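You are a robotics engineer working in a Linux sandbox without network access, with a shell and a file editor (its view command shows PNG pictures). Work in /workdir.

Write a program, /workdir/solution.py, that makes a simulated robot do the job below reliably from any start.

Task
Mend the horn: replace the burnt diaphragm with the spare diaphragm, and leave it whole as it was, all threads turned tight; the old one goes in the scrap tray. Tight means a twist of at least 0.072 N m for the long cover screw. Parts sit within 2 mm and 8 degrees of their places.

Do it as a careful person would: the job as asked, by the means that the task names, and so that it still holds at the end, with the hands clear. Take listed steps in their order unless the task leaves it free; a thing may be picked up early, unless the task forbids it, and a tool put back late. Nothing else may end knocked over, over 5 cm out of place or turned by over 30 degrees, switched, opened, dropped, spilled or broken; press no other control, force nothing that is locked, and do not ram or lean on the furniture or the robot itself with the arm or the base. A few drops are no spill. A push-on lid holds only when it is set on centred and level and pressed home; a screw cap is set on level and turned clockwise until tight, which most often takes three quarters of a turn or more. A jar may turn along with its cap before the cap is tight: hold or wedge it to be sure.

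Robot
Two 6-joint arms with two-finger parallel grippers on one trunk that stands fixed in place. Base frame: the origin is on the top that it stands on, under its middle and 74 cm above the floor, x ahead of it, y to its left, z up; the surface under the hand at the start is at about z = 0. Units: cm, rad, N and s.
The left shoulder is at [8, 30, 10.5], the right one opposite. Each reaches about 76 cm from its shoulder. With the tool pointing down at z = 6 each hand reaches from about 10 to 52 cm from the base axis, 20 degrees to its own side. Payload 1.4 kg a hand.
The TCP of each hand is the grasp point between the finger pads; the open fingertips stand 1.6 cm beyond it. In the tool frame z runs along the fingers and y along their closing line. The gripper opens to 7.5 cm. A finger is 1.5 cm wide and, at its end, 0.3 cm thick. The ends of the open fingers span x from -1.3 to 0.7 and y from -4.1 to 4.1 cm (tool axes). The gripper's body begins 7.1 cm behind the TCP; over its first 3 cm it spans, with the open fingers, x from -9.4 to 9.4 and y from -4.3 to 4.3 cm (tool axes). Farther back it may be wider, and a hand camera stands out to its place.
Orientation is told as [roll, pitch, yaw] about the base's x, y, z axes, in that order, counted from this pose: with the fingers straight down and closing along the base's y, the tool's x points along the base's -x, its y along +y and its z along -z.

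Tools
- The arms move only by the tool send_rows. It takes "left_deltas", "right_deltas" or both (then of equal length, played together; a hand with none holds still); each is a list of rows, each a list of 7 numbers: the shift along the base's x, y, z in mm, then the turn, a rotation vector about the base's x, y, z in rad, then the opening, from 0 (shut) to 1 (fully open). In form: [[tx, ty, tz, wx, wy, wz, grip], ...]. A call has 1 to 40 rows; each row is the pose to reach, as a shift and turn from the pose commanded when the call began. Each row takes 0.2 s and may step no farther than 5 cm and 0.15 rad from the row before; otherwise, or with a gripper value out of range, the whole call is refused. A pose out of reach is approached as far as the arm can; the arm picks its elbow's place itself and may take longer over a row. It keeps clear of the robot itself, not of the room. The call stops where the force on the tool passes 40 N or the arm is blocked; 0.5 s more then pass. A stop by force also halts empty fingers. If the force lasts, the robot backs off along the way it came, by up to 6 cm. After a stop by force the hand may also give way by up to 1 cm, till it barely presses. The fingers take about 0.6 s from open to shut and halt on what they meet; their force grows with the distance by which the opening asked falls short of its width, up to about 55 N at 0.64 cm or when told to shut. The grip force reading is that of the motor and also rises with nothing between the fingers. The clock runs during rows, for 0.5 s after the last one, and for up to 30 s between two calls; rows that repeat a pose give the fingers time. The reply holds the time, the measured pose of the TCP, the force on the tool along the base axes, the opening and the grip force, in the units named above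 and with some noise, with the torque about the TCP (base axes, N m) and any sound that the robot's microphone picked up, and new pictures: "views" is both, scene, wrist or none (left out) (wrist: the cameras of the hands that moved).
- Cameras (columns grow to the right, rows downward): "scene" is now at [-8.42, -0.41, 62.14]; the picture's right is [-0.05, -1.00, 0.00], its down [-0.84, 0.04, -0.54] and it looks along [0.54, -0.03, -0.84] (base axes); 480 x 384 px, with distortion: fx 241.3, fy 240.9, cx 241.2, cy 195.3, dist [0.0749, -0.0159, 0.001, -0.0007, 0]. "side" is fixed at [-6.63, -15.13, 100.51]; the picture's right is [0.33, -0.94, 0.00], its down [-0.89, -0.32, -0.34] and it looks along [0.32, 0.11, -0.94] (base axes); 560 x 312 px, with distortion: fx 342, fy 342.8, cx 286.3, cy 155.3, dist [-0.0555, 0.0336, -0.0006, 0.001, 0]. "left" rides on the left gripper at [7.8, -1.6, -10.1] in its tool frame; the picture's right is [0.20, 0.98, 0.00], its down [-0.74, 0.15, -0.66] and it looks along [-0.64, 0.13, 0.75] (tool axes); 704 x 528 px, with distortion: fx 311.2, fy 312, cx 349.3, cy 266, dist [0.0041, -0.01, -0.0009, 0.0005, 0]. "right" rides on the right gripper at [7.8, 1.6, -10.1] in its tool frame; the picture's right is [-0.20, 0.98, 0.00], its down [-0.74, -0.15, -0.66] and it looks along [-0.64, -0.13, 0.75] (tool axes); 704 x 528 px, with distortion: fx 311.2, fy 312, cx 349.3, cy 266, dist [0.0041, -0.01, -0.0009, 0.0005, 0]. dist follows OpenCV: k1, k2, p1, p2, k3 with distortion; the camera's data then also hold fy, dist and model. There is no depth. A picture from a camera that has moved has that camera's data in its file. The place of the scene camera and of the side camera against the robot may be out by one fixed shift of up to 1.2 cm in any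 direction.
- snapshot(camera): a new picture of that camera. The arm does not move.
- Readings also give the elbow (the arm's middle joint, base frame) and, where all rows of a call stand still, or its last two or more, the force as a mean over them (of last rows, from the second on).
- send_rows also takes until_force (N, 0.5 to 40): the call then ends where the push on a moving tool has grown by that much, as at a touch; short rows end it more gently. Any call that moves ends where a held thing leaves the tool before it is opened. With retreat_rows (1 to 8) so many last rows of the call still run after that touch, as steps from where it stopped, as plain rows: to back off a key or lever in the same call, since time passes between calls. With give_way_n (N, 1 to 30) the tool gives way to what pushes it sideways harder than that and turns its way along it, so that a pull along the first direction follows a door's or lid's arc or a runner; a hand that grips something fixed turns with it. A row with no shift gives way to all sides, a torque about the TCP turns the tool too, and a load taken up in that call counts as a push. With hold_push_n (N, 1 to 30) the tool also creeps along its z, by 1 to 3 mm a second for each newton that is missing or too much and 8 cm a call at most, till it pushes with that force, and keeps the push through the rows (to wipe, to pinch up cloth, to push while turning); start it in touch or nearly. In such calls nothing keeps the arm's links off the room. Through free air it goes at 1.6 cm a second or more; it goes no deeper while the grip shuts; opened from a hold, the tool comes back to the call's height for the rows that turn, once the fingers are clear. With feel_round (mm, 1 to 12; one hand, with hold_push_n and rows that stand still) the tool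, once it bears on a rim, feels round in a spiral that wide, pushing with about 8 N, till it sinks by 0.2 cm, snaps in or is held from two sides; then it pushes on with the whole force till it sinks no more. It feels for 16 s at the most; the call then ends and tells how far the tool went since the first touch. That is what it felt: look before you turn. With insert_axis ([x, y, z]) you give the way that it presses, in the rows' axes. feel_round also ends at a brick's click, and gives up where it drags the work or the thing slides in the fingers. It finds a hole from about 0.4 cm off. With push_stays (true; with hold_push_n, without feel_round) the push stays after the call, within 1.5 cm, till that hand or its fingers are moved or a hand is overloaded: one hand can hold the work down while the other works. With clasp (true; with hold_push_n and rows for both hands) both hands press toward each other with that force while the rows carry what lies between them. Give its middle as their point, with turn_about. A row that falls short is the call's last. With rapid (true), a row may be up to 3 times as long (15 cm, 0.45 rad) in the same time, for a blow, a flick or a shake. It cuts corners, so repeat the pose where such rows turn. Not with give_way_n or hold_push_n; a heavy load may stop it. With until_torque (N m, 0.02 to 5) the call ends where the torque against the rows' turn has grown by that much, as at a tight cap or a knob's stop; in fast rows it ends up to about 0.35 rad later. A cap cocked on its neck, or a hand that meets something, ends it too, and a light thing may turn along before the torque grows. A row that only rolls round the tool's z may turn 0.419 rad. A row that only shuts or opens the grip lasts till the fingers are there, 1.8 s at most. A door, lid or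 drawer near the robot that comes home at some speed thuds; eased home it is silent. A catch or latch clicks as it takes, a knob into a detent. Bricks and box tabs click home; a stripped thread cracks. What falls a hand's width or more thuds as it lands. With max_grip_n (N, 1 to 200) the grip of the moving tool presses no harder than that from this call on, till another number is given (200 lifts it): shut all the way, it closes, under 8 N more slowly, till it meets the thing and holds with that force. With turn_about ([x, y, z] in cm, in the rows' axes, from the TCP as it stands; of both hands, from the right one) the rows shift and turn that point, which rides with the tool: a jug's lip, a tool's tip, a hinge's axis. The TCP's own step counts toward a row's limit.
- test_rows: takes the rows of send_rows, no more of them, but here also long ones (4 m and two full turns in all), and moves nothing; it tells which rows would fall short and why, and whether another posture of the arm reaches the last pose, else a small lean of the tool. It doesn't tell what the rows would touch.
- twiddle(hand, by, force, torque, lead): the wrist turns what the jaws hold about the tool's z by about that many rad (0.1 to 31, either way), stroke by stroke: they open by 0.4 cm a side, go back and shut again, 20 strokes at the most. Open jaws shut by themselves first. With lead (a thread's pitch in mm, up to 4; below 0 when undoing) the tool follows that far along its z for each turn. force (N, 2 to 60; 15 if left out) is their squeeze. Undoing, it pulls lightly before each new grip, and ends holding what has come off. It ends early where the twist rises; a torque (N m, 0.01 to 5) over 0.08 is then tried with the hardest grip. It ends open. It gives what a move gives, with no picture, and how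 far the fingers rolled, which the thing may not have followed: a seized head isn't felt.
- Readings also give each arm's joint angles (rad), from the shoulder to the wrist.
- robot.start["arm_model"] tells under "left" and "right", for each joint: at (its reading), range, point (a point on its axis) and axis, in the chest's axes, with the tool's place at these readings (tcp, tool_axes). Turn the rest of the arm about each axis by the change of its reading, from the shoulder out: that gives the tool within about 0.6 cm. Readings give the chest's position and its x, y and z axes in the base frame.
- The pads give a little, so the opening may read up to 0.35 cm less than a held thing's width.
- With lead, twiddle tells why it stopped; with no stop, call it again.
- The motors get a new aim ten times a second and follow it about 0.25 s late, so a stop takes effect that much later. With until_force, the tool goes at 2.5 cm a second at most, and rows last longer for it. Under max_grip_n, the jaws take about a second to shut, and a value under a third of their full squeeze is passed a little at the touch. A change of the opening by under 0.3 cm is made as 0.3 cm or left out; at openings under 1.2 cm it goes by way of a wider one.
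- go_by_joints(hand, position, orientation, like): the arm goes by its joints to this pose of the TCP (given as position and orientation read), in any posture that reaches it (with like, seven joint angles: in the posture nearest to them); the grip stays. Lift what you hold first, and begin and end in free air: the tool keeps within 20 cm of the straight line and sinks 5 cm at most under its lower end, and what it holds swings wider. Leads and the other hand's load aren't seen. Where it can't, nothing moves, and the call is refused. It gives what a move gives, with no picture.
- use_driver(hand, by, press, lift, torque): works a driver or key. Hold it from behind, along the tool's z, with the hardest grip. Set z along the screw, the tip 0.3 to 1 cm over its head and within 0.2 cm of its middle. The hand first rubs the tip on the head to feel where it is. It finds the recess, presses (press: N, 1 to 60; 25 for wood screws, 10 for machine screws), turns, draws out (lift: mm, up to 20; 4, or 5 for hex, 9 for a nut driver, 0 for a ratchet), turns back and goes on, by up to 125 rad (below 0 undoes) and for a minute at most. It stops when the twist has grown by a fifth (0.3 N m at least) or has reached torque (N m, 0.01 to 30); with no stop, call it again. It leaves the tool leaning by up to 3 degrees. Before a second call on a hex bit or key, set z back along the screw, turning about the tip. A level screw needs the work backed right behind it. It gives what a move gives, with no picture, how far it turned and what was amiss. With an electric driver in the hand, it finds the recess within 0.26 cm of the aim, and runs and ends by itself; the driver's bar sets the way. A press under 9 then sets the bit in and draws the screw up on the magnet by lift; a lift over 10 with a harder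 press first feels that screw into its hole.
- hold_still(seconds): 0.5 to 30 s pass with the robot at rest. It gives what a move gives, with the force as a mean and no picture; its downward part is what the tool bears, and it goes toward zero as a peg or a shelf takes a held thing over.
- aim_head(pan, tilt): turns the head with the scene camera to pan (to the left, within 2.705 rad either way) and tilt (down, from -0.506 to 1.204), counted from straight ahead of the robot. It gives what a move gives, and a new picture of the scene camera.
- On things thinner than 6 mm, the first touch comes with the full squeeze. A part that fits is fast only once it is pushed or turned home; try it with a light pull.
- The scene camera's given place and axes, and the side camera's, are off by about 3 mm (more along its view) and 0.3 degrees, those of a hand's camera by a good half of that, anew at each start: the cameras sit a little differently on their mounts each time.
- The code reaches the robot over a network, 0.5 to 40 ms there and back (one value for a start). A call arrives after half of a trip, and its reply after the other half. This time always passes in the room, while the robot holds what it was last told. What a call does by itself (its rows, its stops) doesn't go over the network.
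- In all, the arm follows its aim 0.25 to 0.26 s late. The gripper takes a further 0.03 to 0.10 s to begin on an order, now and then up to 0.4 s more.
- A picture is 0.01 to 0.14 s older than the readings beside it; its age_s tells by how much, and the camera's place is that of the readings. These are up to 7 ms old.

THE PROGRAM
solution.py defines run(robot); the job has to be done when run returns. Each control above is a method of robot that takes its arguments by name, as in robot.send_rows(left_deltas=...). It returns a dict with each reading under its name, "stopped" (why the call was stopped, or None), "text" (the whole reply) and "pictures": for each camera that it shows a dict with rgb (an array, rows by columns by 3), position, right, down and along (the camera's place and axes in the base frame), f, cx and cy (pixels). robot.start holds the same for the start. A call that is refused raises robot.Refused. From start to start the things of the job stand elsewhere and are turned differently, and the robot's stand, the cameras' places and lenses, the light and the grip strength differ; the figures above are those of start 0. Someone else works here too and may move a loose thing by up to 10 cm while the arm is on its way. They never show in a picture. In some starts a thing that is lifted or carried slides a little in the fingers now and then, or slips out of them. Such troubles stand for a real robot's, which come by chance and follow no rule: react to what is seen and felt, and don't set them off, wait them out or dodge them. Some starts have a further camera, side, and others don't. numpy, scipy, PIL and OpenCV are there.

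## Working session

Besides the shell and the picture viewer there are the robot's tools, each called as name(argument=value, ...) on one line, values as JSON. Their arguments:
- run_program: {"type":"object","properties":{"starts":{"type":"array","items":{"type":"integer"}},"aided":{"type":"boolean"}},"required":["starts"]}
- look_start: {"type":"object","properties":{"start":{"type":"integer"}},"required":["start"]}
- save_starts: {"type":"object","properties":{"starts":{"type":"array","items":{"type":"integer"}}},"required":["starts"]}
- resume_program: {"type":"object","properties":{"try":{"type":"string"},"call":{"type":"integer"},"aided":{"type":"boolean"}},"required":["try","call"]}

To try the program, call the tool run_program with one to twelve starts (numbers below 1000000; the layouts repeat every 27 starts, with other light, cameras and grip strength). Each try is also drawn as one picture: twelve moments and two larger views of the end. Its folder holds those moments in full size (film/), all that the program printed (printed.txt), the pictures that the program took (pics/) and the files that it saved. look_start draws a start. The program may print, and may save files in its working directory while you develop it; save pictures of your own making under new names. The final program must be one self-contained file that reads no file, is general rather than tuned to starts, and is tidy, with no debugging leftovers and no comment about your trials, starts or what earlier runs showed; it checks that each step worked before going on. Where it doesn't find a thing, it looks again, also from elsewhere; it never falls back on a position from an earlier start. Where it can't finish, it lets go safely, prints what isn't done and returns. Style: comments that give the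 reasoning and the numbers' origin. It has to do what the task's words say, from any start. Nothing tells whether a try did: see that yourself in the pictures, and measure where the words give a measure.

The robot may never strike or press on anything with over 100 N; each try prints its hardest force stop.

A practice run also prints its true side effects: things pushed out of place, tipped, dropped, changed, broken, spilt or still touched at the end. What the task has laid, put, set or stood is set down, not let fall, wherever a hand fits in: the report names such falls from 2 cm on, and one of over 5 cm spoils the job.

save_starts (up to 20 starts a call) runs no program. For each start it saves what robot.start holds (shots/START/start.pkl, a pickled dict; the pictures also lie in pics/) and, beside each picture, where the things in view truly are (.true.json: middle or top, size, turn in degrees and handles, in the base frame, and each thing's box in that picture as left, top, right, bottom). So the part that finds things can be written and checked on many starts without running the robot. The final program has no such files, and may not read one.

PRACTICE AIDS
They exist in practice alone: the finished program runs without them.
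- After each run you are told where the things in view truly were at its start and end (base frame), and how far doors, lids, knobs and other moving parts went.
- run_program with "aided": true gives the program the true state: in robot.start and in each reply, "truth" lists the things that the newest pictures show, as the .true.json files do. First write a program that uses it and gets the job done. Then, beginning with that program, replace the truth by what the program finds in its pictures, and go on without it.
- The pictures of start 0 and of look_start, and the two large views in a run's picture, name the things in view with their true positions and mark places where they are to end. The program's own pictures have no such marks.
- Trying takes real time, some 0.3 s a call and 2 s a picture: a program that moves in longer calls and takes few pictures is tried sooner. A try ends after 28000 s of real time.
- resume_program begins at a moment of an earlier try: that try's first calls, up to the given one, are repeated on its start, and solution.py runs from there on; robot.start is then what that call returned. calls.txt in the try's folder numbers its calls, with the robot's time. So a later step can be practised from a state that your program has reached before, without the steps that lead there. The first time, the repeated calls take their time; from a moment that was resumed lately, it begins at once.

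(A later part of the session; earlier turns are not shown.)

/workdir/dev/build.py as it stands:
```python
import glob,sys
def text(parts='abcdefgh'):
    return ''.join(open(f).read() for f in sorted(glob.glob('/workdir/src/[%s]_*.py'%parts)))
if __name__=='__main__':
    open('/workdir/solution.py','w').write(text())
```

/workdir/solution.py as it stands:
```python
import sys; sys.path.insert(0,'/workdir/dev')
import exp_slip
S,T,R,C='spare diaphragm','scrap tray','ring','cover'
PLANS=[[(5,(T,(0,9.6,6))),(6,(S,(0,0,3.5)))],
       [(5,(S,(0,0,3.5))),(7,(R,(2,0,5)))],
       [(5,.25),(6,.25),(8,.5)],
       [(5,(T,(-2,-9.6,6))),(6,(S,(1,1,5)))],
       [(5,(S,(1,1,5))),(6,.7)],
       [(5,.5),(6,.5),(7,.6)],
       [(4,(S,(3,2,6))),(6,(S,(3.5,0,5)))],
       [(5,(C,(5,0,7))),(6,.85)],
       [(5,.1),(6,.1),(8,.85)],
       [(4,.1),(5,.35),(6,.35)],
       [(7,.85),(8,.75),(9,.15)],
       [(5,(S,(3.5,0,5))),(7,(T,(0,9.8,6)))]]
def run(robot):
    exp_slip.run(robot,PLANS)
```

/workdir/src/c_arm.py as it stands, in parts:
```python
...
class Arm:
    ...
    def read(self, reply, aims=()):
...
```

```bash
cd /workdir && cat src/g_job.py src/h_run.py
```

```text
# ---------------------------------------------------------------- the driver and the job

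# The hand holds the driver upright by its body, leaning by 55 degrees so as to reach high enough.
HOLD = hand_pose([.5, 0, 15.8], 0, np.radians(55))
WEIGHT = 3.1                # of the driver, from the wrist's force reading
TIGHT, LOOSE = 10.7, 11.1   # the height of a screw's head in either state
RECESS = .3                 # how far the tip sinks into a head
PUSH = 21                   # N; a quarter more than the table's friction needs to hold the horn against the clutch


class Job(Fitter):
    """The steps of the repair. The right hand works the driver while the left hand's camera watches."""

    def __init__(self, robot):
        super().__init__(robot)
        self.stood = None       # the driver's pose in the block before it was taken
        self.mouth = None       # the right arm's readings, the hold and the block's pose as the tip left the hole
        self.anchor = None      # the right arm's readings as the tip came to rest in a screw
        self.swung = np.eye(4)  # how far the driver has moved the horn

    def upright_at(self, tip, yaw):
        """The right hand's pose that has the driver upright with its tip there."""
        return upright(tip, yaw) @ inv(self.driver.local)

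    def holster_yaw(self, height):
        """The driver's turn with its tip at that height in the block: up high the hand can't turn far."""
        bearing = self.right.bearing(self.hole())
        swing = wrap(yaw_of(self.block.pose @ self.stood) - bearing)
        return bearing + np.interp(height, (1.4, 7), (swing, np.clip(swing, -.35, .35)))

    def hole(self):
        return apply(self.block.pose, STAND)

    def before_driver(self, back):
        """The hand drawn back that far from its hold, and raised to keep its camera off the arm's shoulder.

        The driver spins freely in its hole, so where the hand can't face it squarely the fingers will turn it.
        """
        for turn in sorted(np.linspace(-.6, .6, 13), key=abs):
            far, near = (self.driver.pose @ turned(turn) @ shift(x=-way, z=.55 * way) @ HOLD for way in (7, back))
            if self.right.reach(far) is not None:
                return near
        raise GiveUp('the driver is out of reach')

    def take_driver(self):
        arm, driver = self.right, self.driver
        for _ in range(3):
            self.inspect(self.block, arm)
            self.travel(arm, self.before_driver(7))
            self.see(arm, self.block)
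            self.see_turn(arm, driver, (0, 0), 90)
            self.travel(arm, self.before_driver(7))
            for back in (3.5, 0, None):
                if driver not in self.see(arm, self.block, driver):
                    break
                if back is not None:
                    arm.go(self.before_driver(back))
            else:
                arm.settle(self.before_driver(0), (.15, .15, .15), .02)
                arm.grip(0, max_grip_n=200)
                if abs(arm.width - 4.16) < .3:
                    break
                arm.grip(7.5)
            arm.go(self.before_driver(7))
        else:
            raise GiveUp('the driver could not be gripped')
        self.stood = driver.local = driver.local @ turned(heading_of(arm.pose) - yaw_of(driver.pose))
        self.take(arm, driver)
        self.see(arm, driver, self.block)
        place = driver.pose[:2, 3]
        arm.forces['weight'] = (apply(driver.local, 15.5 * UP), WEIGHT * UP)
        for height in (2, 4, 6.3, 9.5):
            arm.go(self.upright_at([*place, height], self.holster_yaw(height)), pace=1)
            if height == 6.3:
                self.mouth = arm.q, driver.local, self.block.pose
        self.see(arm, driver)

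    def check_driver(self):
        """Look how the driver sits in the fingers now. Its flat sides only let it slide and swing between them."""
        self.driver.loosen([.1, .02, .1, .003, .015, .003], in_fingers=True)
        self.see(self.right, self.driver)

    def over_screw(self, k, height, offset=(0, 0)):
        tip = apply(self.horn.pose, [*BOLTS[k] + offset, height])
        return self.upright_at(tip, self.right.bearing(tip))

    def tip_from(self, k):
        """Where the driver's tip is: sideways from screw k, and over the table."""
        return apply(inv(self.horn.pose), self.driver.pose[:3, 3]) - [*BOLTS[k], 0]

    def watchpoints(self, k):
        """Two readings of the left arm, the nearer first, that show screw k from well apart."""
        middle, points = apply(self.horn.pose, [*BOLTS[k] / 2, 0]), []
        for swings in ((.35, .2, 0), (-.7, -.55, -.4)):
            for back, swing in itertools.product((14, 17), swings):
                facing = upright(middle, self.left.bearing(middle) + swing)
                q = self.left.reach(facing @ hand_pose([-back, 0, 17], 0, np.pi / 4))
                if q is not None and self.room(self.left, [q])[0] > 3:
                    points.append(q)
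                    break
        if not points:
            raise GiveUp('the left hand has no room to watch the driver')
        return sorted(points, key=lambda q: abs(q - self.left.q).max())

    def watch(self):
        """Refine the horn's and the driver's poses by the left hand's camera; False if either is missed."""
        view = self.picture(self.left)
        return self.fit(view, self.left, self.horn) and self.fit(view, self.left, self.driver)

    def press(self, *forces):
        """Bear down with each force in turn, by aims that lead the anchor by the joints' give."""
        arm, aims = self.right, []
        for force in forces:
            arm.forces['press'] = (self.driver.local[:3, 3], -force * UP)
            aims.append(self.anchor + arm.trim + arm.strain(self.anchor))
        arm.send(aims)
        # The friction takes a varying part of the force, and so the give varies.
        arm.loosen(.0015)

    def aim_driver(self, k, height, offset):
        """Bring the tip to that height over screw k; False if the horn or the driver isn't seen."""
        arm = self.right
        self.travel(arm, self.over_screw(k, 12.8))
        self.check_driver()
        for number, q in enumerate(self.watchpoints(k)):
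            self.travel(self.left, q)
            if not self.watch():
                return False
            if number == 0:
                arm.go(self.over_screw(k, height + .2, offset), pace=.8)
        for _ in range(3):
            arm.settle(self.over_screw(k, height, offset), (.05, .05, .25), .025, self.driver.local[:3, 3])
            if not self.watch():
                return False
            if np.linalg.norm(self.tip_from(k)[:2] - offset) < .08:
                break
        return True

    def on_screw(self, k, within, low, high):
        """Whether the tip is seen within that distance of screw k, in a head that stands between those heights."""
        seen, tip = self.watch(), self.tip_from(k)
        return seen and np.linalg.norm(tip[:2]) < within and low < tip[2] + RECESS < high

    def run_motor(self, forces):
        """Bear down till the clutch clicks; True if it did, None if the tip slipped off."""
        start = self.driver.pose[:3, 3]
        for force in forces:
            self.press(force, force)
            if 'click' in self.right.reply['text']:
                return True
            # The arm's give alone shifts the reckoned tip by up to 1.3 cm; off the head it runs on past 2.
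            if np.linalg.norm((self.driver.pose[:3, 3] - start) * [1, 1, .5]) > 1.8:
                return None
        return False

    def sink_tip(self, k):
        """Lower the tip into screw k and lean on it lightly."""
        self.right.dip(TIGHT - RECESS - .05 - self.tip_from(k)[2], self.driver.local[:3, 3])
        self.anchor = self.right.q
        self.press(2, 4, 4)

    def run_driver(self, k, tighten):
        """Run the motor with the tip in screw k; True if the screw is then tight, or loose."""
        # The motor starts at about 8 N and needs some 4 s for the screw's 4 mm of thread. Going in,
        # the screw draws away from the tip, and the harder push also keeps the horn from turning along.
        clicked = self.run_motor((7, 10, 13, *([17] + [PUSH] * 11 if tighten else [15] * 5)))
        if clicked:
            # The clutch lets go at about 0.6 N m. Some of that twist stays in the wrist and would jam the tip.
            self.anchor = self.anchor + 1.6 * (self.right.q - self.anchor) * [0, 0, 0, 0, 1, 1]
        self.press(*[17] * tighten, 13, 10, 7, 5, 5)
        # The push shifts the screw and the cover by their play, about a millimetre each.
        if not tighten:
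            return clicked is False and self.on_screw(k, .45, LOOSE - .2, LOOSE + .2)
        # The clutch only clicks on a screw that holds, and that one is tight unless its head still stands high.
        clicked = clicked or 'click' in self.right.reply['text']
        return not self.on_screw(k, .45, TIGHT + .2, LOOSE + .4) and clicked

    def draw_tip(self, k):
        """Ease off and lift the tip out of screw k, with a light tug if it sticks."""
        self.press(3, 0, 0)
        for _ in range(3):
            if self.right.dip(12.3 - self.tip_from(k)[2], self.driver.local[:3, 3]) < .7:
                break
            self.anchor = self.right.q
            self.press(-1, -2, 0, 0)

    def drive(self, k, tighten):
        """Run screw k in till it is tight, or out till it is free."""
        low = high = LOOSE if tighten else TIGHT
        offset = np.zeros(2)
        for _ in range(9):
            if not self.aim_driver(k, LOOSE + .35, offset):
                self.park_driver()
                self.inspect(self.horn, self.left)
                continue
            before = self.horn.pose
            self.sink_tip(k)
            # Till the bit has turned into the cross, it may stand nearly as high as the head.
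            landed = self.on_screw(k, .25, low - .25, high + RECESS - .05)
            # The tip strays much the same way each time it comes down, so the next aim allows for that.
            offset = np.clip(.6 * (offset - self.tip_from(k)[:2]), -.2, .2)
            done = landed and self.run_driver(k, tighten)
            self.draw_tip(k)
            # Any knock on the tip starts the motor for a moment. With a tight screw, that swings the horn round.
            self.see_turn(self.left, self.horn, BOLTS[k], 180)
            self.swung = self.swung @ inv(before) @ self.horn.pose
            if done:
                return
            low, high = TIGHT if landed else low, LOOSE
        raise GiveUp(f'screw {k + 1} is missing or could not be turned')

    def drive_all(self, tighten):
        self.inspect(self.horn, self.left)
        self.travel(self.left, self.watchpoints(0)[0])
        for k in (2, 0, 1):
            self.drive(k, tighten)
        self.park_driver()

    def park_driver(self):
        self.travel(self.right, self.upright_at([25, -33, 14], -.15))

    def drives_in(self):
        """Whether the way bar's green end is pushed in, which leaves the red end standing out."""
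        view = self.picture(self.right)
        label, shares = labels(view), []
        for colour, side in (('green', 1), ('red', -1)):
            end = [[-.4, side * y, BAR + z] for y in (2.35, 2.55, 2.75) for z in (-.25, 0, .25)]
            u, v = view.pixel(apply(inv(view.pose) @ self.driver.pose, end)).round().astype(int).T
            shares.append(np.mean(label[v.clip(0, len(label) - 1), u] == list(MATERIALS).index(colour)))
        return shares[1] > shares[0]

    def reverse_driver(self):
        """Push the way bar's green end in with the shut fingers of the left hand."""
        left, driver = self.left, self.driver

        def poke(y):
            return driver.pose @ hand_pose([0, y, BAR - .1], -np.pi / 2, 1.3) @ shift(z=-1.9)

        # Here, above everything on the table, the bar points at the left arm and both arms have room.
        self.stand_back(left)
        self.travel(self.right, self.upright_at([26, -14, 15], .45))
        for _ in range(4):
            self.check_driver()
            if self.drives_in():
                break
            self.travel(left, poke(12))
            left.grip(7.5)
            self.see(left, driver)
            left.grip(0, max_grip_n=20)
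            left.go(poke(5))
            self.see(left, driver)
            left.settle(poke(4), (.15, .15, .15), .04, 1.9 * UP)
            # The soft arms give by about 2 cm before the bar snaps over.
            away = poke(12)
            for pose in [poke(y) for y in np.arange(3.2, -.5, -.6)]:
                left.go(pose, pace=.5)
                if 'click' in left.reply['text']:
                    break
            left.go(away)
            left.trim[:] = 0
        else:
            raise GiveUp('the driver could not be set to drive in')
        left.grip(7.5)
        self.park_driver()

    def return_driver(self):
        """Stand the driver in its hole again, feeling for the hole with the tip."""
        arm, driver = self.right, self.driver
        self.inspect(self.block, arm)
        self.check_driver()
        # Going back to the readings at which the tip left the hole cancels the arm's errors.
        q, local, block = self.mouth
        moved = np.linalg.norm(self.hole() - apply(block, STAND)) > 1
        place = (self.hole() if moved else apply(arm.truly(q)[0], local[:3, 3]))[:2]
        self.travel(arm, self.upright_at([*place, 9.5], self.holster_yaw(9.5)))
        self.check_driver()
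        # The hole takes a tip that is 3 mm off, so tries 4 mm apart leave no gaps.
        tip = driver.local[:3, 3]
        for offset in [(0, 0), *circle(.4, 6), *circle(.8, 12)]:
            entry = self.upright_at([*place + offset, 6.8], self.holster_yaw(7))
            arm.settle(arm.above(entry, .9, tip), (.1, .1, .25), .025, tip)
            arm.dip(5.6 - driver.pose[2, 3], tip)
            if driver.pose[2, 3] < 6.2:
                break
            arm.dip(7.8 - driver.pose[2, 3], tip)
        else:
            raise GiveUp('the hole in the tool block was not found')
        place = driver.pose[:2, 3]
        for height in (4, 2.5, 1.4):
            arm.go(self.upright_at([*place, height], self.holster_yaw(height)), pace=.8)
        # A push on the tip starts the motor, so it is let go just short of the hole's bottom.
        arm.dip(STAND[2] + .2 - driver.pose[2, 3], tip)
        if driver.pose[2, 3] > 2:
            raise GiveUp('the driver does not go down into its hole')
        away = self.before_driver(7)
        driver.hand_to(self.block)
        arm.let_go(7.5)
        arm.go(away)

    def handle(self, part, attempt):
        """Persist at a part; if the left hand alone can't get at it, the right one parts with the driver to help."""
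        try:
            self.persist(part, attempt)
        except GiveUp:
            if part.holder is not None:
                raise
            self.return_driver()
            self.persist(part, attempt)
            self.take_driver()
            self.park_driver()

    def open_horn(self):
        for part in (self.ring, self.burnt):
            part.put(shift(z=PARTS[part.name].seat), [.1, .1, .02, .003, .003, .03], self.horn)
        for _ in range(2):
            with contextlib.suppress(HeldDown):
                return self.handle(self.cover, self.park_part)
            self.drive_all(False)
        self.handle(self.cover, self.park_part)

    def close_horn(self):
        # Only in its place do the screws drop into their threads, so a cover that they hold needs no second try.
        with contextlib.suppress(HeldDown):
            self.handle(self.cover, self.install)

    def straighten_horn(self):
        """If the driver has swung the horn by over 15 degrees or 2.5 cm, slide it back by its cover."""
        arm, horn, cover = self.left, self.horn, self.cover
        home = horn.pose @ inv(self.swung)
        for _ in range(7):
            miss = gap(horn.pose, home)
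            if abs(miss[5]) < .26 and np.linalg.norm(miss[:2]) < 2.5:
                return
            # The hand turns by 0.9 rad at most, as far to one side of its arm as to the other.
            goal = blend(horn.pose, home, .9 / max(abs(miss[5]), .9))
            heading = arm.bearing(horn.pose[:3, 3]) - yaw_of(blend(horn.pose, goal, .5))
            options = [(arm, heading + swing, tilt) for swing in (0, -.3, .3) for tilt in (.6, .75)]
            grips = [grip for grip in self.grips(cover, options, cover.pose)
                     if arm.reach(shift(z=4) @ goal @ cover.local @ grip.pose) is not None]
            if grips and self.approach(cover, grips[0]):
                arm.grip(0, max_grip_n=40)
                arm.held, arm.held_width = horn, arm.width
                horn.hand_to(arm)
                with contextlib.suppress(Dropped):
                    for share in (1 / 3, 1 / 2, 1):
                        arm.go(blend(horn.pose, goal, share) @ inv(horn.local), pace=1)
                horn.put(upright([*horn.pose[:2, 3], 0], yaw_of(horn.pose)), FLAT + NUDGE)
                arm.let_go(7.5)
            arm.dip(3)
            self.inspect(horn, arm)
        raise GiveUp('the horn could not be slid back')

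    def put_down(self, arm):
        """Lay what a hand holds on a free spot of the table; the driver is laid on its side."""
        thing = arm.held
        rest = frame(rot([0, 1.5, 0]), 2.5 * UP) @ shift(z=-16) if thing is self.driver else np.eye(4)
        for spot, turn in itertools.product(self.spots(self.ring), (0, .8, -.8, 1.5, -1.5)):
            place = upright(spot, arm.bearing(spot) - heading_of(inv(thing.local)) + turn) @ rest
            q = arm.reach(shift(z=3) @ place @ inv(thing.local))
            if q is not None and self.room(arm, [q])[0] > 2:
                self.travel(arm, q)
                arm.dip(-3.3)
                break
        thing.hand_to(None)
        arm.let_go(7.5)
        arm.dip(5)

    def free_hand(self, arm):
        if arm.held is self.driver:
            with contextlib.suppress(GiveUp):
                self.return_driver()
        if arm.held:
            self.put_down(arm)

    def clear_hands(self):
        for arm in self.arms:
            self.travel(arm, arm.folded(0))

    def steps(self):
        return [
            ('find the things', self.survey),
            ('lay the spare diaphragm ready', lambda: self.persist(self.spare, self.make_ready)),
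            ('take the driver', self.take_driver),
            ('undo the cover screws', lambda: self.drive_all(False)),
            ('take off the cover', self.open_horn),
            ('take out the ring', lambda: self.handle(self.ring, self.park_part)),
            ('lay the burnt diaphragm in the scrap tray', lambda: self.handle(self.burnt, self.scrap)),
            ('put in the spare diaphragm', lambda: self.handle(self.spare, self.install)),
            ('put in the ring', lambda: self.handle(self.ring, self.install)),
            ('put on the cover', self.close_horn),
            ('set the driver to drive in', self.reverse_driver),
            ('tighten the cover screws', lambda: self.drive_all(True)),
            ('put the driver back', self.return_driver),
            ('set the horn straight', self.straighten_horn),
            ('take the hands away', self.clear_hands)]


def run(robot):
    job = Job(robot)
    steps = job.steps()
    for number, (_, step) in enumerate(steps):
        try:
            step()
        except (GiveUp, robot.Refused, np.linalg.LinAlgError) as trouble:
            print(f'Stopped: {trouble}. Not done:', '; '.join(name for name, _ in steps[number:]))
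            break
    else:
        return
    for arm in job.arms:
        with contextlib.suppress(GiveUp, robot.Refused):
            job.free_hand(arm)
            job.travel(arm, arm.folded(0))
```

```bash
cd /workdir && cp -r src src_bak11 && awk 'length>120' src/*.py; python dev/build.py && python -c "import ast;ast.parse(open('solution.py').read())" && wc solution.py && grep -n "open(\|pickle\|truth\|imwrite\|np.load\|import os\|import sys" solution.py; python -m pyflakes solution.py 2>&1 | head; cp solution.py solution_093.py
```

```text
  2315  15303 119057 solution.py
python3.13: No module named pyflakes
```

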